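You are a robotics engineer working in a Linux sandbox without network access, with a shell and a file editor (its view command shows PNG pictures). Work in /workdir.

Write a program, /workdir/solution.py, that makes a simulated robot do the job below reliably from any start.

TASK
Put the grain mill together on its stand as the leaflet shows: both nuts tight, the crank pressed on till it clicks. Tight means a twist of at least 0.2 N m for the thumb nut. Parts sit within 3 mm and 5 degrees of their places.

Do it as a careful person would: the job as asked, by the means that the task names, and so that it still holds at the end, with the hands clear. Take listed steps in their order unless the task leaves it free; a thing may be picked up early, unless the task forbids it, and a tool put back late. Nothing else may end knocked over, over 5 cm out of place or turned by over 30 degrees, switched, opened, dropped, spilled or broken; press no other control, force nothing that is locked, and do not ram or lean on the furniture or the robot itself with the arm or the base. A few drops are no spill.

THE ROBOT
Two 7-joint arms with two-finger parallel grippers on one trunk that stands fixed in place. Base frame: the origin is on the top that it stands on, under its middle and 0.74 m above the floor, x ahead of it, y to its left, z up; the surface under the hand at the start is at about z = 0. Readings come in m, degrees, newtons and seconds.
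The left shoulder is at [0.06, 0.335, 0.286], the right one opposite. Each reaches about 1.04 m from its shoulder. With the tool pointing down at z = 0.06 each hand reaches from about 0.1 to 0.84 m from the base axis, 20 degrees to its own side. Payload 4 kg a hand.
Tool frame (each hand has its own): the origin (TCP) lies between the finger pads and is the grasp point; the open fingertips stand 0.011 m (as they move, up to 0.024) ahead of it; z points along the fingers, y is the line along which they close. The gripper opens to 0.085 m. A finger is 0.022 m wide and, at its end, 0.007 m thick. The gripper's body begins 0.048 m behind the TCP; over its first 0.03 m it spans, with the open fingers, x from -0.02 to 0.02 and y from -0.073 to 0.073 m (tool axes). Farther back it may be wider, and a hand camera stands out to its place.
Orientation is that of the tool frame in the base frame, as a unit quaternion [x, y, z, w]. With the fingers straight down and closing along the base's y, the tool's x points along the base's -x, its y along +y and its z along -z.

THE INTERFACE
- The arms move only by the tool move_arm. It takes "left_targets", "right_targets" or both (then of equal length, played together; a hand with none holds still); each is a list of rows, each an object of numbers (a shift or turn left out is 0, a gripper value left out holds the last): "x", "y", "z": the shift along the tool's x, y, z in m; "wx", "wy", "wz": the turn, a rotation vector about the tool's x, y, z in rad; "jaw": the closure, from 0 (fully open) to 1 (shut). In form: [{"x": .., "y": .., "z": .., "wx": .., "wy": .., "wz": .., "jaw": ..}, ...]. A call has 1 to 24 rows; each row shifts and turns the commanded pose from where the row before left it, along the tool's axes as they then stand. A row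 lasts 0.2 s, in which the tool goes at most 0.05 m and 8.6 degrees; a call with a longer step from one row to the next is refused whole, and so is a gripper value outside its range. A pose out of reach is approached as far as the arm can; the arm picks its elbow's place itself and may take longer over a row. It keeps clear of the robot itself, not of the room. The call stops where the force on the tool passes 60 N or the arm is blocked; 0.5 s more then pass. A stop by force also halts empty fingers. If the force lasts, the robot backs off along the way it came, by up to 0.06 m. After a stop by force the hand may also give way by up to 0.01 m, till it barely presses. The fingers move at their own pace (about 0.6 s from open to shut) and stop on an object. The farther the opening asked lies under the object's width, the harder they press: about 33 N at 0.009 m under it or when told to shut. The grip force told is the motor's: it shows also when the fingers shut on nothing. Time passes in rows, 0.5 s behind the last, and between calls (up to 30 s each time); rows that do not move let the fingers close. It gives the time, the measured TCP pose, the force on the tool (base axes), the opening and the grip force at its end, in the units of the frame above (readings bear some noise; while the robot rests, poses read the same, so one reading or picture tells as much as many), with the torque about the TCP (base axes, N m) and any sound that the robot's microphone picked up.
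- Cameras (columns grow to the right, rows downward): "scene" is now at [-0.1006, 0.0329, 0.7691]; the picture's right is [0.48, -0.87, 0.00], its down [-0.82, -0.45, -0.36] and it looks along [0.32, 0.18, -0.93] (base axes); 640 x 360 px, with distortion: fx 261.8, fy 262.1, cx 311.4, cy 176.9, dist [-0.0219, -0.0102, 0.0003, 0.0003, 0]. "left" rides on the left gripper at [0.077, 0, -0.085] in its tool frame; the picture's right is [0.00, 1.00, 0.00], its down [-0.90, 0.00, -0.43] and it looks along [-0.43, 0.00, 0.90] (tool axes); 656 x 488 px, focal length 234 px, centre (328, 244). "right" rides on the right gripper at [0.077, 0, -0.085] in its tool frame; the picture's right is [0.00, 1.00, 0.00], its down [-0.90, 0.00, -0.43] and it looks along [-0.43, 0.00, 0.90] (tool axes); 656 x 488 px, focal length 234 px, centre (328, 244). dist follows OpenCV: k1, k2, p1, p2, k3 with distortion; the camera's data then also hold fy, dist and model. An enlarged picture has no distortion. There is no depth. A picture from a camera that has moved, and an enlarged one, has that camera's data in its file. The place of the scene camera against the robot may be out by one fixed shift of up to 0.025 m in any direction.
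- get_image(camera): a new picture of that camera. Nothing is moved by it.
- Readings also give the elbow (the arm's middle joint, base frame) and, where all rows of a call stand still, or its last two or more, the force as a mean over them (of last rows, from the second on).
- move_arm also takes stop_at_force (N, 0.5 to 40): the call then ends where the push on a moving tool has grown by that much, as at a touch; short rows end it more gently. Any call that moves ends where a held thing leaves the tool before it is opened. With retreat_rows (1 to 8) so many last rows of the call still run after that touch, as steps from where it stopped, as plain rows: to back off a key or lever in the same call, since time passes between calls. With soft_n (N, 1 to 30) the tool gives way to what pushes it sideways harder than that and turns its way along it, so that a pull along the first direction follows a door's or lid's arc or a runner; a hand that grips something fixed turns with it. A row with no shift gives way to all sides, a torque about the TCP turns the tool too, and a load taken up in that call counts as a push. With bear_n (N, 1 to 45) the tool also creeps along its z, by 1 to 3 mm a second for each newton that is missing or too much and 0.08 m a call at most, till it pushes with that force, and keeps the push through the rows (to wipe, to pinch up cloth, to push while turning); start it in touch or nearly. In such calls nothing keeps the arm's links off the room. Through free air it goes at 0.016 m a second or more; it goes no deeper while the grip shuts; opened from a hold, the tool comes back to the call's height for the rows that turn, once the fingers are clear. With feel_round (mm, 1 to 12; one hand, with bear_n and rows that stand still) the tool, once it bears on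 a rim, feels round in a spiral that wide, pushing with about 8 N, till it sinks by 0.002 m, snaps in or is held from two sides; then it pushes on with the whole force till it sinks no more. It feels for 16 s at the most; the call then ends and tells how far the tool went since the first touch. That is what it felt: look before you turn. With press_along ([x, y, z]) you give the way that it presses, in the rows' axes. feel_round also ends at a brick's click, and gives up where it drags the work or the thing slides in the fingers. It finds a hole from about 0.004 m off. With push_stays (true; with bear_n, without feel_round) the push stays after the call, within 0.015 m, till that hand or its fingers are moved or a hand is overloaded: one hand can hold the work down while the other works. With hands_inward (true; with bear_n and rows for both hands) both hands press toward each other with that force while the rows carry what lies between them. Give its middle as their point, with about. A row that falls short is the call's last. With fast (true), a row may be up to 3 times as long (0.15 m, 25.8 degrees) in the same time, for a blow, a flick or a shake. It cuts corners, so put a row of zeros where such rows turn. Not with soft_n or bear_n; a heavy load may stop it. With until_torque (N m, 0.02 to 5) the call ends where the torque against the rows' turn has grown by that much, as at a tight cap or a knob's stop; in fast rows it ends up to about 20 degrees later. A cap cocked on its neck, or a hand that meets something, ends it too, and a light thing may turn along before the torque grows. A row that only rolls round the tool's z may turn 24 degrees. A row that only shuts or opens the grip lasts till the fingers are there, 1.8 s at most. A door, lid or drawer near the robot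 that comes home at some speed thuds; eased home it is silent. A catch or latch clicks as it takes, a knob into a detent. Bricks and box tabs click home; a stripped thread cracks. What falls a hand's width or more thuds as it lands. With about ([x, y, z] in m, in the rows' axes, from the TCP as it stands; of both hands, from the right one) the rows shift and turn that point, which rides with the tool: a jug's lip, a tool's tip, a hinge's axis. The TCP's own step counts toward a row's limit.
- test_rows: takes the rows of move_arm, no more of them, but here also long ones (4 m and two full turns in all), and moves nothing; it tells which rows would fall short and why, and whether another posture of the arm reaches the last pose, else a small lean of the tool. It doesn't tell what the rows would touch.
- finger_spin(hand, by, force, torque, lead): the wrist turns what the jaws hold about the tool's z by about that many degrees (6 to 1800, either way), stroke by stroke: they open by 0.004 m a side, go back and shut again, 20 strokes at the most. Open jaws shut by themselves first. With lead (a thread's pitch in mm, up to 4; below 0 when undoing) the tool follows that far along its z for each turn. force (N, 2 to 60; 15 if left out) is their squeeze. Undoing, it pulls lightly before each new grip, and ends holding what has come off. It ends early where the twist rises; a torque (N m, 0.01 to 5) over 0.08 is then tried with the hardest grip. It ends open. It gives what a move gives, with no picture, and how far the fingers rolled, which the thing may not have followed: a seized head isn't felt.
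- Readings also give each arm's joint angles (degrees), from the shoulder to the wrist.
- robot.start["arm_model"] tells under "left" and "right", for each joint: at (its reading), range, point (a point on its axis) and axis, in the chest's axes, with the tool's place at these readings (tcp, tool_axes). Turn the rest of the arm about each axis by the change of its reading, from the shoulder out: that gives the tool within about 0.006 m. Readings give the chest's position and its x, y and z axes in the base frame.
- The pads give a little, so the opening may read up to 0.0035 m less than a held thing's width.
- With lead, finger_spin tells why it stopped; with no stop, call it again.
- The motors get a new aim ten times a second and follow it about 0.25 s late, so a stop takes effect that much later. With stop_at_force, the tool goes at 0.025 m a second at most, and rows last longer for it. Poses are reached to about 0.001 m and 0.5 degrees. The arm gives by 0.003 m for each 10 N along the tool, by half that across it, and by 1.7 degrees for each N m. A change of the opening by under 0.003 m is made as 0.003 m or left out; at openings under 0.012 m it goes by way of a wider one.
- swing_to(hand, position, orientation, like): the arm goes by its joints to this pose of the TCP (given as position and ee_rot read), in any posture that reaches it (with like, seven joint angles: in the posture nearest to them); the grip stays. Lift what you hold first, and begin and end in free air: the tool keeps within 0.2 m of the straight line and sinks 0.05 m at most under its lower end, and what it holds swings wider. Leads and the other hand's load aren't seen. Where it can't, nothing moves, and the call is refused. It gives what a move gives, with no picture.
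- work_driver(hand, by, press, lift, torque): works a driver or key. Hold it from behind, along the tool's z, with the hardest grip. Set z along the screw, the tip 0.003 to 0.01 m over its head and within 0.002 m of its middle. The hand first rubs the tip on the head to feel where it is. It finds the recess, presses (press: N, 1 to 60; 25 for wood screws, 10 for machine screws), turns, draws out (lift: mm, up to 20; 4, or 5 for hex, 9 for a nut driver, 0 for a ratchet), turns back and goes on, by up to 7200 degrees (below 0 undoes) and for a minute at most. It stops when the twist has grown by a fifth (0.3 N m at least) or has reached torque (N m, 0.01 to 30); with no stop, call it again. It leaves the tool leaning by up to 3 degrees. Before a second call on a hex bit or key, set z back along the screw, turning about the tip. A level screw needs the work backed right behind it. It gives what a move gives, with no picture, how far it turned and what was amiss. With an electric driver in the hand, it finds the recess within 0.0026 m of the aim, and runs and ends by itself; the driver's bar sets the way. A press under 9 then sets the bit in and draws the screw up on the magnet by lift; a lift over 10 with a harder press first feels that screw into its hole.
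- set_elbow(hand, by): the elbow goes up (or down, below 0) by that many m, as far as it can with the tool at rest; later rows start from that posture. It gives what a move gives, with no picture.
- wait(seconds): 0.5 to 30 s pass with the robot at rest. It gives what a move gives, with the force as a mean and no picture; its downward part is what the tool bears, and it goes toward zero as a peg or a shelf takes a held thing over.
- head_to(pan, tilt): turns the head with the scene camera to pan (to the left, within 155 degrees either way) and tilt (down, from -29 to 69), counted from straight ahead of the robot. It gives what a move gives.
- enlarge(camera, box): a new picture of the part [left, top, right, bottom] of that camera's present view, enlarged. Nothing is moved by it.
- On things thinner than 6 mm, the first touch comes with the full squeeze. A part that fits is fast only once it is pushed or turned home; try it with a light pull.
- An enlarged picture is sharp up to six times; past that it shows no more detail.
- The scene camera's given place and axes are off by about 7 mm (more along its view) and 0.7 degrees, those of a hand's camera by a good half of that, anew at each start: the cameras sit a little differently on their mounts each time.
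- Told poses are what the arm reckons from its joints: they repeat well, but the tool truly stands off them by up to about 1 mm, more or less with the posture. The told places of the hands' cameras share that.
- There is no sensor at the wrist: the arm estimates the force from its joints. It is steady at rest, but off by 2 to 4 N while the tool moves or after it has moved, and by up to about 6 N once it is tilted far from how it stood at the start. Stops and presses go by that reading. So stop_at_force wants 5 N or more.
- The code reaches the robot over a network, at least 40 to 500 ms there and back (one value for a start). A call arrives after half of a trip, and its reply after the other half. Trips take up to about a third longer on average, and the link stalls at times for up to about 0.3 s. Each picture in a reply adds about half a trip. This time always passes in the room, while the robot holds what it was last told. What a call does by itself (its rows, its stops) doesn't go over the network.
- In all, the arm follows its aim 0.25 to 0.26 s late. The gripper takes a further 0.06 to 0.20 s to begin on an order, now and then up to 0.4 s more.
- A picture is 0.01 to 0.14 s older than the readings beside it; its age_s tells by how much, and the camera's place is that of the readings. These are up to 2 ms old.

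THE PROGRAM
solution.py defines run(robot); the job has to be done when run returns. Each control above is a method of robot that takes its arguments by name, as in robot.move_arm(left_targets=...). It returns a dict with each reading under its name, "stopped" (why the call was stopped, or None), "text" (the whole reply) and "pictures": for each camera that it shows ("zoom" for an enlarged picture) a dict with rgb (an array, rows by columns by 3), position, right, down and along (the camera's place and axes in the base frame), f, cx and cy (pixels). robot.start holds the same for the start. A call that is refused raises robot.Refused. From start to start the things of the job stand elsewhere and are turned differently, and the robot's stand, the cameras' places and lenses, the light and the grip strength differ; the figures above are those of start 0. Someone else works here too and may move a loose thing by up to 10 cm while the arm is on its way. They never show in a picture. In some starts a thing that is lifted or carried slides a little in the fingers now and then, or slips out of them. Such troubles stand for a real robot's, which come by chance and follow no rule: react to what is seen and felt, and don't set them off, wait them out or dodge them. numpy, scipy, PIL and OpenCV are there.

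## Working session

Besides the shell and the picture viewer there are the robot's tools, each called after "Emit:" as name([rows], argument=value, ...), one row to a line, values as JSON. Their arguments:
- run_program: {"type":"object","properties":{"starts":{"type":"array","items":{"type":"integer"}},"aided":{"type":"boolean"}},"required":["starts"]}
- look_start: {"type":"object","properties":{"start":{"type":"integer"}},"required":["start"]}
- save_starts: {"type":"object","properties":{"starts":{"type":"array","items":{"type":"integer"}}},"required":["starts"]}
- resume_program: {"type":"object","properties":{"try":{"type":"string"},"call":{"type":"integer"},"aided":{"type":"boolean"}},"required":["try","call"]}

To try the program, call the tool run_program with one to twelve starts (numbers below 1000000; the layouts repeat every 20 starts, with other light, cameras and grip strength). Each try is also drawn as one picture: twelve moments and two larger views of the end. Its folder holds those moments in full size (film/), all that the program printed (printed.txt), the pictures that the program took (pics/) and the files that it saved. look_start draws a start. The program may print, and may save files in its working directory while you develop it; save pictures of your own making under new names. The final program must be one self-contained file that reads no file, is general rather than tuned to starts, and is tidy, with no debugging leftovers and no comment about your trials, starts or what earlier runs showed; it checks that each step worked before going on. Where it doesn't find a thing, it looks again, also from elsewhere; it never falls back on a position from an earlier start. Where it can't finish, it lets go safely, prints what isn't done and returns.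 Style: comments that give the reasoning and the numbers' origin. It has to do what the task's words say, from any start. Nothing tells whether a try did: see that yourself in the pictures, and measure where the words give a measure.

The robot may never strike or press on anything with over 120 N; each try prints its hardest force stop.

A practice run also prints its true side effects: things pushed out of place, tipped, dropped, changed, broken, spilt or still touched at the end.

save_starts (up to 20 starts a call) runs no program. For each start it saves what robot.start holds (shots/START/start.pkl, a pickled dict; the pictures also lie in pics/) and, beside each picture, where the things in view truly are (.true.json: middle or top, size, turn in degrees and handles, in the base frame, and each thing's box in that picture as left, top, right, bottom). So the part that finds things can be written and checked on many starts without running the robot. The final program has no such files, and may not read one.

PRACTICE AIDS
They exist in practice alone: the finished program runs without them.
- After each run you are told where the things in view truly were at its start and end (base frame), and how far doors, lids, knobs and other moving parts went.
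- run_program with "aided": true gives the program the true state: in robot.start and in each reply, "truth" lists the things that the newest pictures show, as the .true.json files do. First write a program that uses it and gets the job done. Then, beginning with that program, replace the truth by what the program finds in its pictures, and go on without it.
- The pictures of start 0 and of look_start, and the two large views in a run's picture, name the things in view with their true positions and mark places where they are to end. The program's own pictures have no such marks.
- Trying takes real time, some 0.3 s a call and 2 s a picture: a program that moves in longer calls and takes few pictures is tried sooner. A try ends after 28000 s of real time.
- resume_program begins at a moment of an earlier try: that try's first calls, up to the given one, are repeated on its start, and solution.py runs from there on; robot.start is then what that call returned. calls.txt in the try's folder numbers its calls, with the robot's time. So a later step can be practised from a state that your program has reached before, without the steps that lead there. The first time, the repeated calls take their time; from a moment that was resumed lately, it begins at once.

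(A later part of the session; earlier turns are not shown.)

```bash
cd /workdir && cat src/45_find.py src/50_arm.py
```

```text
# ----------------------------------------------------------------------------------------------
# Finding things on the bench
# ----------------------------------------------------------------------------------------------

def likeness(view, shape, T, others=()):
    """The share of a shape's visible surface that shows its paints; each paint counts alike."""
    box = view.project(apply(T, shape.hull))
    pixels = np.stack(np.meshgrid(*np.linspace(box.min(0), box.max(0), 28).T), axis=-1).reshape(-1, 2)
    way = view.rays(pixels)
    far = shape.hits(apply(inv(T), view.eye), way @ T[:3, :3])
    seen = np.isfinite(far.min(0)) & view.holds(pixels)
    seen[seen] = in_sight(view.eye + way[seen] * far.min(0)[seen, None], view.eye, list(others) + view.covers)
    paints = np.array([str(s.paint) for s in shape.solids])[far.argmin(0)]
    shares = [view.sample(pixels[seen & (paints == p)], view.paint(p)).mean()
              for p in PAINTS if np.count_nonzero(seen & (paints == p)) > 3]
    return float(np.mean(shares)) if shares else 0.0


def showing(view, shape, T, others=()):
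    """The share of a shape that a view can show."""
    points = apply(T, shape.hull[::max(1, len(shape.hull) // 24)])
    within = view.holds(view.project(points), 2) & (apply(inv(view.T), points)[:, 2] > 0.02)
    return float(np.mean(within & in_sight(points + 0.5 * MM * UP, view.eye, list(others) + view.covers)))


def painted_from_above(views, paint, z):
    """Where a paint lies at a height, as the views agree; those from straight above count most."""
    total, weights = 0, 1e-4
    for v in views:
        weight = v.from_above(v.steepness(), z, BENCH)
        total, weights = total + weight * v.from_above(v.paint(paint), z, BENCH), weights + weight
    return total / weights


class Rest:
    """One way in which a thing rests on the bench: its pose T there, after how many degrees of heading
    it looks the same again (0 if it is round), and the holds that it offers."""

    def __init__(self, shape, holds=(), period=0, T=np.eye(4)):
        self.shape, self.holds, self.period, self.T = shape, holds, period, T
        self.poses = [turn("z", h) @ shift(*-apply(T, shape.middle)[:2]) @ T for h in range(0, period or 1, 6)]
        paints = sorted({s.paint for s in shape.solids if s.paint})
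        self.patches = {p: Shape(*[s for s in shape.solids if s.paint == p]) for p in paints}

    def alike(self, T):
        """The poses that look the same as T."""
        return [T @ inv(self.T) @ turn("z", h) @ self.T for h in range(0, 360, self.period or 10)]

    def stencil(self, patch, T):
        """A paint's footprint, less a band round it that should be free of that paint."""
        reach = np.ceil((np.linalg.norm(self.shape.size) / 2 + 16 * MM) / BENCH.step) * BENCH.step
        places = Grid((-reach, -reach), (reach, reach), BENCH.step).places
        inside = np.isfinite(heights(patch, T, places))
        gap = ndimage.distance_transform_edt(~ndimage.binary_fill_holes(inside)) * BENCH.step
        band = (gap > 6 * MM) & (gap < 14 * MM)
        return (inside / inside.sum() - 0.8 * band / band.sum()).astype(np.float32)

    def hints(self, views, near, taken, count):
        """The poses at which the paints fit best, outside of the (place, radius) spots that are taken.
        Of two that fit alike, the one closer to `near` comes first."""
        maps = {p: painted_from_above(views, p, 0.8 * apply(self.poses[0], patch.hull)[:, 2].max()) for p, patch in self.patches.items()}
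        merit, which = np.zeros(BENCH.shape), np.zeros(BENCH.shape, int)
        for i, T in enumerate(self.poses):
            fits = np.mean([np.sqrt(np.maximum(cv2.filter2D(maps[p], -1, self.stencil(patch, T)), 0)) for p, patch in self.patches.items()], axis=0)
            which[fits > merit], merit = i, np.maximum(merit, fits)
        # A thing on the bench has bench round it; a drawing on a leaflet has none.
        around = int((self.shape.size.max() + 50 * MM) / BENCH.step)
        merit[cv2.blur(painted_from_above(views, "bench", 0), (around, around)) < 0.15] = 0
        places, found = BENCH.places, []
        for place, radius in taken:
            merit[np.linalg.norm(places - place[:2], axis=2) < radius] = 0
        merit = np.where(merit > 0.35, merit / (1 + (np.linalg.norm(places - near[:2], axis=2) / 0.6) ** 2), 0)
        while len(found) < count and merit.max() > 0:
            cell = np.unravel_index(merit.argmax(), merit.shape)
            found.append(shift(*places[cell]) @ self.poses[which[cell]])
            merit[np.linalg.norm(places - places[cell], axis=2) < max(15 * MM, 0.3 * self.shape.size.max())] = 0
        return found

    def judge(self, view, T, reach, others=(), spin=0):
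        """Settle a pose on a view, from up to `reach` m and `spin` degrees off. Gives the pose and how
        well edges and paint agree, from 0 to 1."""
        level = shift(*apply(T, self.shape.middle))
        turns = np.arange(-spin, spin + 1, 2) if self.period else [0]
        T = max((slide(view, self.shape, level @ turn("z", a) @ inv(level) @ T, reach, others) for a in turns), key=lambda r: r[1])[0]
        level = shift(*apply(T, self.shape.middle))
        T, edges = fit([view], self.shape, T, (2 * MM, 2 * MM, 0.5 * MM, 0, 0, 2 if self.period else 0), 1.5 * MM, others, level)
        return T, edges * np.sqrt(likeness(view, self.shape, T, others))

    def best_views(self, views, T, others):
        merit = [showing(v, self.shape, T, others) for v in views]
        order = sorted(range(len(views)), key=lambda i: -merit[i] ** 3 * views[i].scale(T[:3, 3]) * unit(views[i].eye - T[:3, 3])[2] ** 2)
        return [views[i] for i in order[:3] if merit[i] > 0.6]

    def find(self, views, near, others=(), taken=(), count=8):
        """(score, pose) for each likely place, the best first."""
        found = []
        for T in self.hints(views, near, taken, count):
            judged = [self.judge(v, T, 10 * MM, others, spin=8) for v in self.best_views(views, T, others)]
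            if judged:
                judged.sort(key=lambda r: -r[1])
                found.append((float(np.mean([score for _, score in judged[:2]])), judged[0][0]))
        found.sort(key=lambda r: -r[0])
        return [(score, T) for score, T in found
                if all(np.linalg.norm((apply(T, self.shape.middle) - place)[:2]) > radius for place, radius in taken)]


# ----------------------------------------------------------------------------------------------
# One arm: its joints, its moves and its camera
# ----------------------------------------------------------------------------------------------

# Fingers down, closing along the base's y, the camera on the robot's side of the hand.
DOWN = pose(np.diag([-1.0, 1.0, -1.0]))
FULL_OPENING = 85 * MM


def tip_ahead(opening):
    """How far the fingertips stand ahead of the TCP. Each finger rides on a 57.5 mm link that stands
    37 mm out when open, which gives the 11 to 24 mm of the robot's description."""
    out = 37 * MM - (FULL_OPENING - opening) / 2
    return np.sqrt((57.5 * MM) ** 2 - out ** 2) - 33 * MM


class Chain:
    """An arm's kinematics, for many postures at once. Joint angles in degrees."""

    def __init__(self, model, chest):
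        self.zero = np.array(model["at"], float)
        self.low, self.high = np.array(model["range"], float).T
        self.points = np.array(model["point"], float) + chest
        self.axes = unit(np.array(model["axis"], float))
        self.tool = pose(Rotation.from_matrix(np.array(model["tool_axes"]).T).as_matrix(), np.array(model["tcp"]) + chest)
        self.cross = np.array([np.cross(np.eye(3), a) for a in self.axes])

    def forward(self, q):
        """The tool's poses, and the joints' points and axes."""
        a = np.radians(np.atleast_2d(q) - self.zero)
        T = np.tile(np.eye(4), (len(a), 1, 1))
        points, axes = [], []
        for i, K in enumerate(self.cross):
            points.append(T[:, :3, :3] @ self.points[i] + T[:, :3, 3])
            axes.append(T[:, :3, :3] @ self.axes[i])
            step = np.tile(np.eye(4), (len(a), 1, 1))
            step[:, :3, :3] += np.sin(a[:, i])[:, None, None] * K + (1 - np.cos(a[:, i]))[:, None, None] * (K @ K)
            step[:, :3, 3] = self.points[i] - step[:, :3, :3] @ self.points[i]
            T = T @ step
        return T @ self.tool, np.stack(points, 1), np.stack(axes, 1)

    def follow(self, q, goals):
        """The postures that reach the goals from q with joint 3 held, and how much room (degrees) they
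        leave to the joints' ends and to the stretched elbow and wrist; -1 where out of reach."""
        q = np.array(q, float)
        use = np.array([1, 1, 0, 1, 1, 1, 1.0])
        for _ in range(14):
            T, points, axes = self.forward(q)
            miss = np.hstack([goals[:, :3, 3] - T[:, :3, 3],
                              0.3 * Rotation.from_matrix(goals[:, :3, :3] @ T[:, :3, :3].transpose(0, 2, 1)).as_rotvec()])
            if np.abs(miss).max() < 0.2 * MM:
                break
            J = np.concatenate([np.cross(axes, T[:, None, :3, 3] - points), 0.3 * axes], axis=2) * use[:, None]
            step = np.degrees(J @ np.linalg.solve(J.transpose(0, 2, 1) @ J + 1e-4 * np.eye(6), miss[..., None]))[..., 0]
            q += step * np.minimum(1, 30 / np.maximum(np.abs(step).max(1, keepdims=True), 1e-9))
        return q, np.where(np.abs(miss).max(1) < MM, self.room(q), -1.0)

    def room(self, q):
        return np.minimum(np.minimum(q - self.low, self.high - q).min(1), np.minimum(q[:, 3] - 18, np.abs(q[:, 5]) - 4))

    def solve(self, goals, swivel=0.0):
        """Postures with the elbow up, or swivelled aside by joint 3, and their room."""
        wrist = goals[:, :3, 3] - goals[:, :3, 2] * np.linalg.norm(self.tool[:3, 3] - self.points[5]) - self.points[1]
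        side = np.sign(self.axes[0, 2])
        q = np.tile([0.0, 25, 0, 90, 0, 65, 0], (len(goals), 1))
        q[:, 2] = swivel
        q[:, 0] = side * np.degrees(np.arctan2(wrist[:, 1], wrist[:, 0])) + 0.7 * swivel
        T = self.forward(q)[0]
        roll = np.arctan2(np.sum(goals[:, :3, 0] * T[:, :3, 1], 1), np.sum(goals[:, :3, 0] * T[:, :3, 0], 1))
        q[:, 6] = np.degrees(roll) * np.sign(self.axes[6] @ self.tool[:3, 2])
        q, room = self.follow(q, goals)
        reached = (room != -1)
        q = wrap(q)
        return q, np.where(reached, self.room(q), -1.0)


class Arm:
    def __init__(self, robot, name):
        self.robot, self.name, self.side = robot, name, 1 if name == "left" else -1
        self.chain = Chain(robot.start["arm_model"][name], np.array(robot.start["chest position"]))
        self.read(robot.start)
        self.aim, self.rested = self.T, True        # aim: the pose from which the next rows count
        self.lens = View(robot.start["pictures"][name])
        self.told_camera = inv(self.T) @ self.lens.told
        self.mount = np.eye(4)                      # the camera's true pose against its told one
        self.white = BENCH_RGB                      # the bench's colour in this camera
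        self.load, self.held = None, None           # the part in the hand, and its pose in the tool frame

    def read(self, reply):
        n = self.name
        self.reply = reply
        self.T = pose(Rotation.from_quat(reply[n + "_ee_rot"]).as_matrix(), reply[n + "_position"])
        self.force = np.array(reply[n + "_wrist_force"], float)
        self.opening, self.posture = reply[n + "_width"], np.array(reply[n + "_joint angles"], float)
        return reply

    def rows(self, goals, pace, roll=8.0):
        """Rows along straight lines from the commanded pose through the goals."""
        rows, at = [], self.aim
        for goal in goals:
            way, spin = goal[:3, 3] - at[:3, 3], log_rot(at[:3, :3].T @ goal[:3, :3])
            n = int(max(1, np.ceil(np.linalg.norm(way) / pace), np.ceil(np.degrees(np.linalg.norm(spin)) / roll)))
            for k in range(n):
                axes = at[:3, :3] @ exp_rot(spin * k / n)
                rows.append(dict(zip(("x", "y", "z", "wx", "wy", "wz"), map(float, np.r_[axes.T @ way, spin] / n))))
            at = goal
        return rows

    def send(self, rows, **how):
        for first in range(0, len(rows), 24):
            reply = self.read(self.robot.move_arm(**{self.name + "_targets": rows[first:first + 24]}, **how))
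            if reply["stopped"]:
                break
        self.rested = False
        return reply

    def move(self, *goals, pace=0.03, **how):
        """Go straight through the goals, at most `pace` m a row. Tells why it stopped, or None."""
        stopped = self.send(self.rows(goals, pace), **how)["stopped"]
        self.aim = self.T if stopped or "bear_n" in how else goals[-1]
        return stopped

    def move_exactly(self, *goals, **how):
        """As move, and then make up for what the arm's own readings say is missing."""
        stopped = self.move(*goals, **how)
        if not stopped:
            self.rest()
            if 0.25 * MM < apart(self.T, self.aim)[0] < 3 * MM:
                self.aim = self.T
                self.move(goals[-1])
        return stopped

    def reaches(self, goal):
        """Whether the robot would go all the straight way to a goal."""
        reply = self.robot.test_rows(**{self.name + "_targets": self.rows([goal], 0.05)})
        return "fall short" not in reply["text"]

    def swing(self, goal, posture=None, halvings=2):
        """Go to a pose by the joints. Tells whether it got there."""
        if posture is None:
            swivels = np.array([0.0, -35, 35, -70, 70])
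            postures, room = self.chain.solve(np.array([goal] * len(swivels)), swivels)
            if room.max() < 2:
                return False
            posture = postures[np.argmax(np.minimum(room, 15) - np.abs(swivels) / 30)]
        try:
            self.read(self.robot.swing_to(hand=self.name, position=goal[:3, 3].tolist(), like=posture.tolist(),
                                          orientation=Rotation.from_matrix(goal[:3, :3]).as_quat().tolist()))
        except self.robot.Refused:
            # Where a leaning tool turns far round, the joints' way sags too much. Raise its middle.
            middle = (self.posture + posture)[None] / 2
            via = self.chain.forward(middle)[0]
            via[0, 2, 3] = max(via[0, 2, 3], min(self.T[2, 3], goal[2, 3]))
            middle, room = self.chain.follow(middle, via)
            return bool(halvings and room[0] > 0 and self.swing(via[0], middle[0], halvings - 1) and self.swing(goal, posture, halvings - 1))
        self.aim, self.rested = self.T if self.reply["stopped"] else goal, False
        return not self.reply["stopped"]

    def jaw(self, opening):
        self.send([dict(jaw=float(np.clip(1 - opening / FULL_OPENING, 0, 1)))])

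    def rest(self):
        """The arm creeps on for about half a second after a move, and a picture is older than its readings."""
        if not self.rested:
            self.read(self.robot.wait(seconds=0.5))
            self.rested = True

    def enlarged(self, box):
        self.rest()
        view = View(self.robot.enlarge(camera=self.name, box=[float(v) for v in box])["pictures"]["zoom"], self.mount, self.white)
        view.covers = [(fingers(self.opening), self.T)]
        return view

    def look(self, points, margin, rough=0.1 * MM):
        """A picture, enlarged so that it just holds the points and a margin round them: six times at
        most, and no more than makes a detail of the size `rough` about a pixel wide."""
        self.rest()
        points = (points[:, None] + margin * np.vstack([np.eye(3), -np.eye(3)])).reshape(-1, 3)
        points, size = apply(inv(self.T @ self.told_camera @ self.mount), points), self.lens.size
        at = np.clip(self.lens.pixels(points), 0, size)
        share = max((np.ptp(at, axis=0) / size).max(), 1 / 6, rough * self.lens.f / points[:, 2].mean() / 1.3)
        half = size * min(share, 0.99) / 2
        middle = np.clip((at.min(0) + at.max(0)) / 2, half, size - half)
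        return self.enlarged(np.r_[middle - half, middle + half])

    def look_at(self, shape, T, margin):
        return self.look(apply(T, shape.hull), margin, shape.rough)


def calibrate(sightings, stand):
    """Find how each camera sits on its hand, from its own fingers and from the stand seen from several
    sides. sightings: for each arm its views, the one of its fingers first. Corrects the arms and the
    views, and gives the stand's pose."""
    def marks(view, shape, T):
        points = Trace(view, shape, T, 0).local
        points = points[::max(1, len(points) // 30)]
        return view, points, view.project(apply(T, points))

    arms, on_hand, on_stand = list(sightings), [], []
    for n, arm in enumerate(arms):
        view = sightings[arm][0]
        (shape, tool), along = view.covers.pop(), view.T[:3, 2]
        tips = fingertips(arm.opening)
        T = max((slide(view, tips, shift(*along * depth * MM) @ tool, 10 * MM, along=along) for depth in range(-14, 15)), key=lambda r: r[1])[0]
        on_hand.append((tool, *marks(view, tips, fit([view], tips, T, (2 * MM, 2 * MM, 2 * MM, 0.5, 0.5, 0.5), MM)[0])))
        for view in sightings[arm][1:]:
            if showing(view, STAND, stand) > 0.75:
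                T, agreement = fit([view], STAND, slide(view, STAND, stand, 15 * MM)[0], (4 * MM, 4 * MM, 5 * MM, 0.7, 0.7, 1.5), 3 * MM)
                if agreement > 0.35:
                    on_stand.append((n, *marks(view, STAND, T)))
    # How far each may be off: the stand on the bench; a camera on its mount and the tool from its told
    # pose in each view, by the robot's description.
    sigma = np.array([[10 * MM, 10 * MM, 0.1 * MM, 1e-5, 1e-5, 0.03]] + [[4 * MM] * 3 + [0.006] * 3] * len(arms)
                     + [[0.5 * MM] * 3 + [0.001] * 3] * len(on_stand))

    def poses(x):
        return [twist(v) for v in x.reshape(-1, 6) * sigma]

    def miss(x):
        P = poses(x)
        seen = [(view, P[1 + n], tool, points, at) for n, (tool, view, points, at) in enumerate(on_hand)]
        seen += [(view, P[1 + n] @ P[1 + len(arms) + k], stand @ P[0], points, at) for k, (n, view, points, at) in enumerate(on_stand)]
        return np.concatenate([(view.pixels(apply(inv(view.told @ off) @ T, points)) - at).ravel() for view, off, T, points, at in seen])

    x = np.zeros(sigma.size)
    for spread in (30, 2):
        x, _ = descend(miss, x, 1.0, spread)
    for arm, mount in zip(arms, poses(x)[1:]):
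        arm.mount = mount
        for view in sightings[arm]:
            view.T, view.maps = view.told @ mount, {}
    return stand @ poses(x)[0]
```

```bash
cd /workdir && cat src/55_hand.py src/60_parts.py src/65_plan.py
```

```text
# ----------------------------------------------------------------------------------------------
# The hand's bulk, and the room for it
# ----------------------------------------------------------------------------------------------

# In the tool frame, in mm, from the robot's description and from pictures of one hand by the other.
PAD = 11.0      # half a finger's width
HAND_BODY = Shape(
    Block((-20, -40, -95), (20, 40, -48)),
    Lathe([(0, -135), (37.5, -135), (37.5, -85), (0, -85)]),
    Lathe([(0, -360), (47, -360), (47, -135), (0, -135)]),
    Block((-58, -18, -119), (-37, 18, -84)),
    Block((37, -21, -116), (64, 21, -100)), Block((64, -21, -116), (93, 21, -85)),      # the camera on its bracket
    Block((37, -45, -160), (76, 45, -141))).surface(4 * MM)


def fingers(opening):
    """Pads, sloping backs, spring links and drivers at an opening."""
    w, t = opening / 2 / MM, tip_ahead(opening) / MM
    return Shape(*[solid for s in (-1, 1) for solid in (
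        Block((-PAD, s * w, t - 38), (PAD, s * (w + 7.5), t)),
        *[Block((-7.5, s * w, t - 32), (7.5, s * (w + 11 + up * 0.47), t - up)) for up in (7, 12, 17, 22, 27)],
        Block((-13.5, s * w, t - 62), (13.5, s * (w + 31), t - 32)),
        Block((-19.5, s * min(w, 12), -55), (19.5, s * (w + 14), t - 38)),
        Block((-13.5, 0, -95), (13.5, s * (62 + w / 4), -50)))])


def fingertips(opening):
    """The edges of the fingertips that their own camera sees well: round the light strip on each
    one's side, and the outline of its pad."""
    w, t = opening / 2 / MM, tip_ahead(opening) / MM
    return Shape(*[solid for s in (-1, 1) for solid in (
        Block((-PAD, s * (w + 1.07), t - 37.5), (PAD, s * (w + 6.3), t - 3.9), rims=lambda x, y, z: x > 10),
        Block((-PAD, s * w, t - 37.5), (PAD, s * (w + 1.07), t), rims=lambda x, y, z: abs(y) < w + 0.1 and (x < -10 or z > t - 1)))])


def hand_points(*openings):
    return np.vstack([HAND_BODY] + [fingers(opening).surface(3 * MM) for opening in openings])


class Hold:
    """A way to take a thing that rests on a level. The hand leans by `tilt`, with its camera up, and
    closes across `width`. The lowest corner of its pads is `low` over the level, and the spot `at`
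    lies `aside` from that corner along the tips' edge. All in mm. `cost` ranks the holds of one thing."""

    def __init__(self, width, low, tilt=0, aside=PAD, at=(0, 0), yaw=0, cost=0.0):
        self.width, self.cost = width * MM, cost + tilt / 60
        self.frame = shift(at[0] * MM, at[1] * MM, (low + 6) * MM) @ turn("z", yaw)       # at the pads; y across them
        self.T = (shift(at[0] * MM, at[1] * MM, (low + aside * np.sin(np.radians(tilt))) * MM) @ turn("z", yaw) @ DOWN
                  @ turn("y", tilt) @ shift((PAD - aside) * MM, 0, -tip_ahead(self.width)))

    def fits(self, opening):
        """Whether the jaws read as they should on this hold. The pads give by up to 3.5 mm."""
        return max(self.width - 4.5 * MM, 1.2 * MM) < opening < self.width + 3.5 * MM


# The robot's own fixed parts: the arms' columns, and the head's mast with its foot and bracket.
ROBOT = Shape(
    *[Lathe([(0, 0), (56, 0), (56, 420), (0, 420)], at=(60, y, 0)) for y in (-335, 335)],
    Lathe([(0, 0), (58, 0), (58, 140), (0, 140)]), Block((-150, -30, 0), (75, 30, 140)), Block((-150, -40, 0), (-30, 40, 800)))


def stamp(height, grid, shape, T):
    """Raise a height map to a shape's top."""
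    hull = apply(T, shape.hull)
    (i0, i1), (j0, j1) = grid.cells(np.array([hull.min(0), hull.max(0)]))
    window = np.s_[i0:i1 + 1, j0:j1 + 1]
    height[window] = np.maximum(height[window], heights(shape, T, grid.places[window]))


def grown(height, cells):
    return cv2.dilate(height, cv2.getStructuringElement(cv2.MORPH_ELLIPSE, (2 * cells + 1,) * 2))


class Terrain:
    """The heights round a place, to the mm. A hand comes and goes straight down and up, so it has a
    free way if all of it ends above them."""
    MARGINS = (0, 1, 2, 4, 7, 11)       # mm

    def __init__(self, place, relief, things):
        self.grid = Grid(place[:2] - 0.33, place[:2] + 0.33, MM)
        height = relief[BENCH.cells(self.grid.places)]
        for shape, T in things:
            stamp(height, self.grid, shape, T)
        # Heights are known better than places, so the margin over things is a quarter of that beside them.
        self.levels = [grown(np.where(height > 0, height + m * MM / 4, 0).astype(np.float32), m) for m in self.MARGINS]

    def clearance(self, poses, points):
        """For each pose the margin (mm) that the points keep; -1 where they would hit something."""
        margins = np.full(len(poses), -1.0)
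        for i, T in enumerate(poses):
            at = apply(T, points)
            cells = self.grid.cells(at)
            for margin, level in zip(self.MARGINS, self.levels):
                if np.any(at[:, 2] <= level[cells]):
                    break
                margins[i] = margin
        return margins


def outline_mask(view, things):
    """The pixels that the (shape, pose) things cover, with a fringe for the error of their poses."""
    mask = np.zeros(view.size[::-1], np.uint8)
    for shape, T in things:
        for solid in shape.solids:
            corners = apply(inv(view.T) @ T @ solid.T, solid.hull())
            if corners[:, 2].max() > 0.02:
                corners[:, 2] = np.maximum(corners[:, 2], 0.02)
                cv2.fillConvexPoly(mask, cv2.convexHull(np.clip(view.pixels(corners), -2e4, 2e4).astype(np.int32)), 1)
    return grown(mask, 5).astype(np.float32)


def map_relief(views, things):
    """The heights of all that isn't among the known things: leaflets, the wall, other people's work."""
    known = [outline_mask(v, things + v.covers) for v in views]
    bare = np.max([v.from_above(v.paint("bench"), 0, BENCH) for v in views], axis=0) > 0.6
    under = np.zeros(BENCH.shape, np.float32)
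    for shape, T in things:
        stamp(under, BENCH, shape, T)
    ground = cv2.morphologyEx((bare | (grown(under, 3) > 0)).astype(np.uint8), cv2.MORPH_OPEN, np.ones((5, 5)))
    # Where the ground ends at the back stands a leaflet, which leans back by 30 degrees, or the wall.
    x = BENCH.places[..., 0]
    labels = ndimage.label((ground == 0) & (x > 0.2))[0]
    foot = ndimage.median_filter(np.where(labels == labels[-1, 0], x, 1).min(0), 101, mode="nearest")
    back = np.where(x > np.percentile(foot, 95), 1.0, np.clip((x - foot) * np.tan(np.radians(60)), 0, 0.28))
    # A cell of space is filled if no view sees bench through it and two see some other thing. Rays
    # that end on known things or at the back tell nothing.
    step, open_ground, marks = 15 * MM, (x < foot - 15 * MM) & (x > 0), []
    for v, hidden in zip(views, known):
        rays = v.on_level(np.stack(np.meshgrid(*map(np.arange, v.size)), axis=-1), 0)
        marks.append(np.dstack([v.paint("bench"), (1 - v.paint("bench")) * open_ground[BENCH.cells(rays)]]) * (1 - hidden[..., None]))
    filled = []
    for z in np.arange(0, 0.25, step):
        seen = np.array([v.from_above(mark.astype(np.float32), z, BENCH) > 0.6 for v, mark in zip(views, marks)])
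        solid = ~seen[..., 0].any(0) & (seen[..., 1].sum(0) >= 2)
        filled.append(cv2.morphologyEx(solid.astype(np.uint8), cv2.MORPH_OPEN, np.ones((2, 2))))
    labels = ndimage.label(filled, np.ones((3, 3, 3)))[0]
    # What counts stands on the bench with a foot of 1.5 square cm or more.
    standing = np.isin(labels, np.flatnonzero(np.bincount(labels[0][labels[0] > 0], minlength=1) > 36))
    tops = (standing * step * np.arange(1, len(filled) + 1)[:, None, None]).max(0)
    return grown(np.maximum(back, tops).astype(np.float32), 1)
# ----------------------------------------------------------------------------------------------
# The parts: how they rest, how they are held and where they go
# ----------------------------------------------------------------------------------------------

def plain_holds(width, low, **where):
    """Straight down if there is room; else with the pads a little to one side, or leaning."""
    return ([Hold(width, low, **where)] + [Hold(width, low, 0, PAD + s, cost=0.5, **where) for s in (-4, 4)]
            + [Hold(width, low, tilt, 5, cost=0.5, **where) for tilt in (15, 25, 35)])


def past_the_spindle(width, low, aside):
    """The spindle stands higher over a low seat than the palm does over the fingertips, so the hand has
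    to lean. From 35 degrees on the backs of the fingers also pass the posts. The plain holds serve to
    bring a part out of a tight corner."""
    return [Hold(width, low, tilt, aside, cost=-tilt / 30) for tilt in (35, 40, 45)] + plain_holds(width, low)


class Part:
    """rests[0] is upright. seat: its pose on the stand. mouth: the height of its underside, in mm, at
    which it meets what takes it. guide: "spindle" or "posts" if it is threaded on them."""

    def __init__(self, name, rests, seat=None, mouth=None, guide=None):
        self.name, self.rests, self.seat, self.guide = name, rests, seat, guide
        self.shape, self.mouth = rests[0].shape, mouth and mouth * MM
        self.T, self.rest, self.mounted = None, rests[0], False
        self.not_at = []        # places where a close look didn't show it

    def __str__(self):
        return self.name


def mill_parts():
    """The parts in the leaflet's order. Each seat follows from the sizes of the parts under it."""
    def at(z, y=0.0, yaw=0.0):
        return shift(0, y * MM, z * MM) @ turn("z", yaw)

    both = (0, 180)
    flour_bin = Rest(BIN, [hold for yaw in both for hold in (
        [Hold(60, 28, tilt, at=(-26, 0), yaw=yaw) for tilt in (0, 15, 30)]
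        + [Hold(60, 24, tilt, at=(x, 0), yaw=yaw, cost=2) for x in (0, 26) for tilt in (0, 20, 35)]
        + [Hold(4, 30, tilt, at=(0, y), yaw=yaw, cost=2.5) for y in (-28, 28) for tilt in (0, 20, 35)])], 360)
    bush, nut = Rest(BUSH, plain_holds(23.6, 9.5)), Rest(NUT, plain_holds(25.6, 5))
    bridge = Rest(BRIDGE, [Hold(26, 1.5, tilt, PAD if tilt == 0 else 4, at=(x, 0), cost=abs(x) / 30)
                           for x in (0, -25, 25) for tilt in (0, 20, 35)], 180)
    # The crank lies on its hub and its knob. A hold on the knob that leans by about 45 degrees leans
    # as much the other way once the crank stands.
    on_its_side = [Rest(CRANK, [Hold(24, 1.5, tilt, 0, at=(72, -5.5 * s), yaw=-90 * s, cost=abs(tilt - 45) / 20) for tilt in (35, 45, 55)]
                        + [Hold(24, 4, tilt, at=(72, -5.5 * s), yaw=yaw) for tilt in (0, 20) for yaw in (-90, 90)]
                        + [Hold(4.7, 6, tilt, at=(40, 16 * s), yaw=yaw, cost=0.3) for tilt in (0, 20) for yaw in both],
                        360, shift(z=11.5 * MM) @ turn("x", 88 * s) @ shift(z=-18.5 * MM)) for s in (-1, 1)]
    top = 202       # of the spindle
    return [
        Part("flour bin", [flour_bin], at(PLATE)),
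        Part("lower bush", [bush], at(66), DECK),
        Part("spindle", [Rest(SPINDLE, [Hold(10, 112, tilt) for tilt in (0, 15)])], at(68), 84),
        Part("spacer", [Rest(SPACER, past_the_spindle(19.4, 1, 3))], at(89), top, "spindle"),
        Part("cone burr", [Rest(CONE, past_the_spindle(33.6, 1, 4))], at(98), top, "spindle"),
        Part("burr housing", [Rest(HOUSING, past_the_spindle(59.8, 15, 14))], at(DECK), 79),
        Part("ring burr", [Rest(RING_BURR, past_the_spindle(50.8, 13, 7))], at(100), 112),
        Part("hopper", [Rest(HOPPER, [Hold(3, 39, tilt, PAD if tilt == 0 else 6, at=(0, 42.6), yaw=yaw)
                                      for tilt in (0, 15, 30) for yaw in both])], at(112), 124),
        Part("bridge", [bridge], at(158, yaw=90), POST_TOP, "posts"),
        Part("left thumb nut", [nut], at(168, POST_Y), POST_TOP, "posts"),
        Part("right thumb nut", [nut], at(168, -POST_Y), POST_TOP, "posts"),
        Part("upper bush", [bush], at(160), top, "spindle"),
        Part("setting ring", [Rest(SETTING_RING, plain_holds(31.3, 1.5))], at(178), top, "spindle"),
        Part("crank", [Rest(CRANK, [Hold(22, 2, yaw=yaw) for yaw in both], 360)] + on_its_side, at(188, yaw=-90), top, "spindle"),
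    ]


# The spindle is found by the holder that it stands in, with its foot 14 mm over the bench.
IN_HOLDER = shift(z=14 * MM)
LOADED_HOLDER = Rest(Shape(*HOLDER.solids, Lathe(SPINDLE.solids[0].profile / MM, at=(0, 0, 14))), period=90)
# ----------------------------------------------------------------------------------------------
# What stands where, and planning a part's way
# ----------------------------------------------------------------------------------------------

GAP, RELEASE_GAP = 6 * MM, 2.5 * MM     # between each pad and the part, on the way to it and from it
# Swings keep what is carried over the mill, the highest thing in front of the leaflets (0.21 m), even
# if they sink by the 0.05 m that the robot's description allows for.
CEILING = 0.26


class Mishap(Exception):
    """A step didn't work out as planned."""


class Station:
    """A tool pose near the work, the pose straight over it that an arm swings to, and its posture there."""

    def __init__(self, cost, T, above, posture):
        self.cost, self.T, self.above, self.posture = cost, T, above, posture


class Plan:
    """An arm takes a part with one hold (`grip`: the tool in the part's frame) and brings it elsewhere."""

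    def __init__(self, arm, hold, grip, picks, places):
        self.arm, self.hold, self.grip, self.picks, self.places = arm, hold, grip, picks, places
        self.cost = hold.cost + picks[0].cost + places[0].cost


class Bench:
    def __init__(self, arms):
        self.arms, self.parts = arms, mill_parts()
        self.holder = Part("spindle holder", [LOADED_HOLDER])
        self.stand = None
        self.relief = np.zeros(BENCH.shape, np.float32)
        self.barred = []        # (arm, tool pose) that the robot couldn't reach after all

    def part(self, name):
        return next(p for p in self.parts if p.name == name)

    def things(self, but=None, near=None, reach=0.2):
        """(shape, pose) of all that is known."""
        known = [(STAND, self.stand), (HOLDER, self.holder.T)] + [(p.shape, p.T) for p in self.parts if p is not but]
        return [(shape, T) for shape, T in known if T is not None and (near is None or np.linalg.norm(T[:2, 3] - near[:2]) < reach)]

    def terrain(self, place, but=None):
        return Terrain(place, self.relief, self.things(but, place, 0.45) + [(ROBOT, np.eye(4))])

    def stations(self, poses, points, terrain, height):
        """For each arm the tool poses that it reaches with room for the hand, the best first."""
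        poses = np.array(poses)
        margins = terrain.clearance(poses, points)
        poses, margins = poses[margins >= 0], margins[margins >= 0]
        found = {arm: [] for arm in self.arms}
        if not len(poses):
            return found
        swivels = np.array([0.0, -35, 35, -70, 70])
        lows = np.tile(poses, (len(swivels), 1, 1))
        highs = lows.copy()
        highs[:, 2, 3] = np.maximum(height, lows[:, 2, 3] + 0.03)
        swivel = np.repeat(swivels, len(poses))
        for arm in self.arms:
            q, room = arm.chain.solve(highs, swivel)
            low_q, low_room = arm.chain.follow(q, lows)
            room = np.minimum(room, low_room)
            cost = (np.tile(6 / (1 + margins), len(swivels)) + np.maximum(0, 22 - room) / 8 + np.abs(swivel) / 60
                    + np.abs(low_q[:, 6]) / 400 + np.abs(low_q[:, 3] - 100) / 100)
            cost = np.where(room > 4, cost, np.inf).reshape(len(swivels), -1)
            for i, k in enumerate(cost.argmin(0) * len(poses) + np.arange(len(poses))):
                if np.isfinite(cost.flat[k]) and not any(a is arm and np.less(apart(T, poses[i]), (0.015, 20)).all() for a, T in self.barred):
                    found[arm].append(Station(cost.flat[k], poses[i], highs[k], q[k]))
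            found[arm].sort(key=lambda s: s.cost)
        return found

    def plan(self, part, rest, starts, goals):
        """The best way to bring a part from one of the starts to one of the goals, or None."""
        here, there = self.terrain(starts[0][:3, 3], part), self.terrain(goals[0][:3, 3], part)
        best = None
        for hold in sorted(rest.holds, key=lambda h: h.cost):
            if best and best.cost < hold.cost + 1.5:
                break
            grip = inv(rest.T) @ hold.T
            places = self.stations([T @ grip for T in goals], hand_points(hold.width, hold.width + 2 * RELEASE_GAP), there,
                                   carrying_height(part.shape, goals[0], grip))
            if not any(places.values()):
                continue
            picks = self.stations([T @ grip for T in starts], hand_points(hold.width, hold.width + 2 * GAP), here,
                                  carrying_height(part.shape, starts[0], grip))
            for arm in self.arms:
                if picks[arm] and places[arm]:
                    plan = Plan(arm, hold, grip, picks[arm], places[arm])
                    best = plan if best is None or plan.cost < best.cost else best
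        return best

    def route(self, part, seats):
        """A part's next move: to its seat if one hold allows that, else to a free spot that leads on.
        Gives the plan, and for a move to a free spot how the part will rest there."""
        upright, starts = part.rests[0], part.rest.alike(part.T)
        plan = part.rest is upright and self.plan(part, upright, starts, seats)
        if plan:
            return plan, None
        spots = list(itertools.islice(self.free_spots(part), 8))
        for rest in sorted(part.rests, key=lambda r: (r is not upright, r is not part.rest)):
            for spot in spots:
                goals, stood_up = ([shift(*spot) @ turn("z", h) @ r.poses[0] for h in range(0, 360, 15)] for r in (rest, upright))
                onward = self.plan(part, rest, goals, seats if rest is upright else stood_up)
                if onward and rest.period:
                    goals = [s.T @ inv(onward.grip) for s in onward.picks[:8]]
                plan = onward and self.plan(part, part.rest, starts, goals)
                if plan:
                    return plan, rest
        raise Mishap(f"no hand has room to take the {part}")

    def free_spots(self, part):
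        """Places to set a part down at: well clear of all else, and handy to the stand and both arms."""
        height = self.relief.copy()
        for shape, T in self.things(part) + [(ROBOT, np.eye(4))]:
            stamp(height, BENCH, shape, T)
        room = np.minimum(ndimage.distance_transform_edt(height == 0), ndimage.distance_transform_edt(height < 0.05) - 20) * BENCH.step
        room -= np.hypot(*part.shape.size[:2]) / 2
        x, y = np.moveaxis(BENCH.places, -1, 0)
        merit = np.minimum(room, 0.05) - 0.1 * np.hypot(x - 0.3, y - 0.6 * self.stand[1, 3])
        merit[(room < 0.01) | (x < 0.14) | (x > 0.5)] = -np.inf
        while np.isfinite(merit.max()) and merit.max() > -0.06:
            place = BENCH.places[np.unravel_index(merit.argmax(), merit.shape)]
            merit[np.linalg.norm(BENCH.places - place, axis=2) < 0.07] = -np.inf
            yield place


def carrying_height(shape, T, grip):
    """The TCP's height at which a part that is held in the pose T passes over everything."""
    return CEILING + max((T @ grip)[2, 3] - apply(T, shape.hull)[:, 2].min(), 0.025)
```

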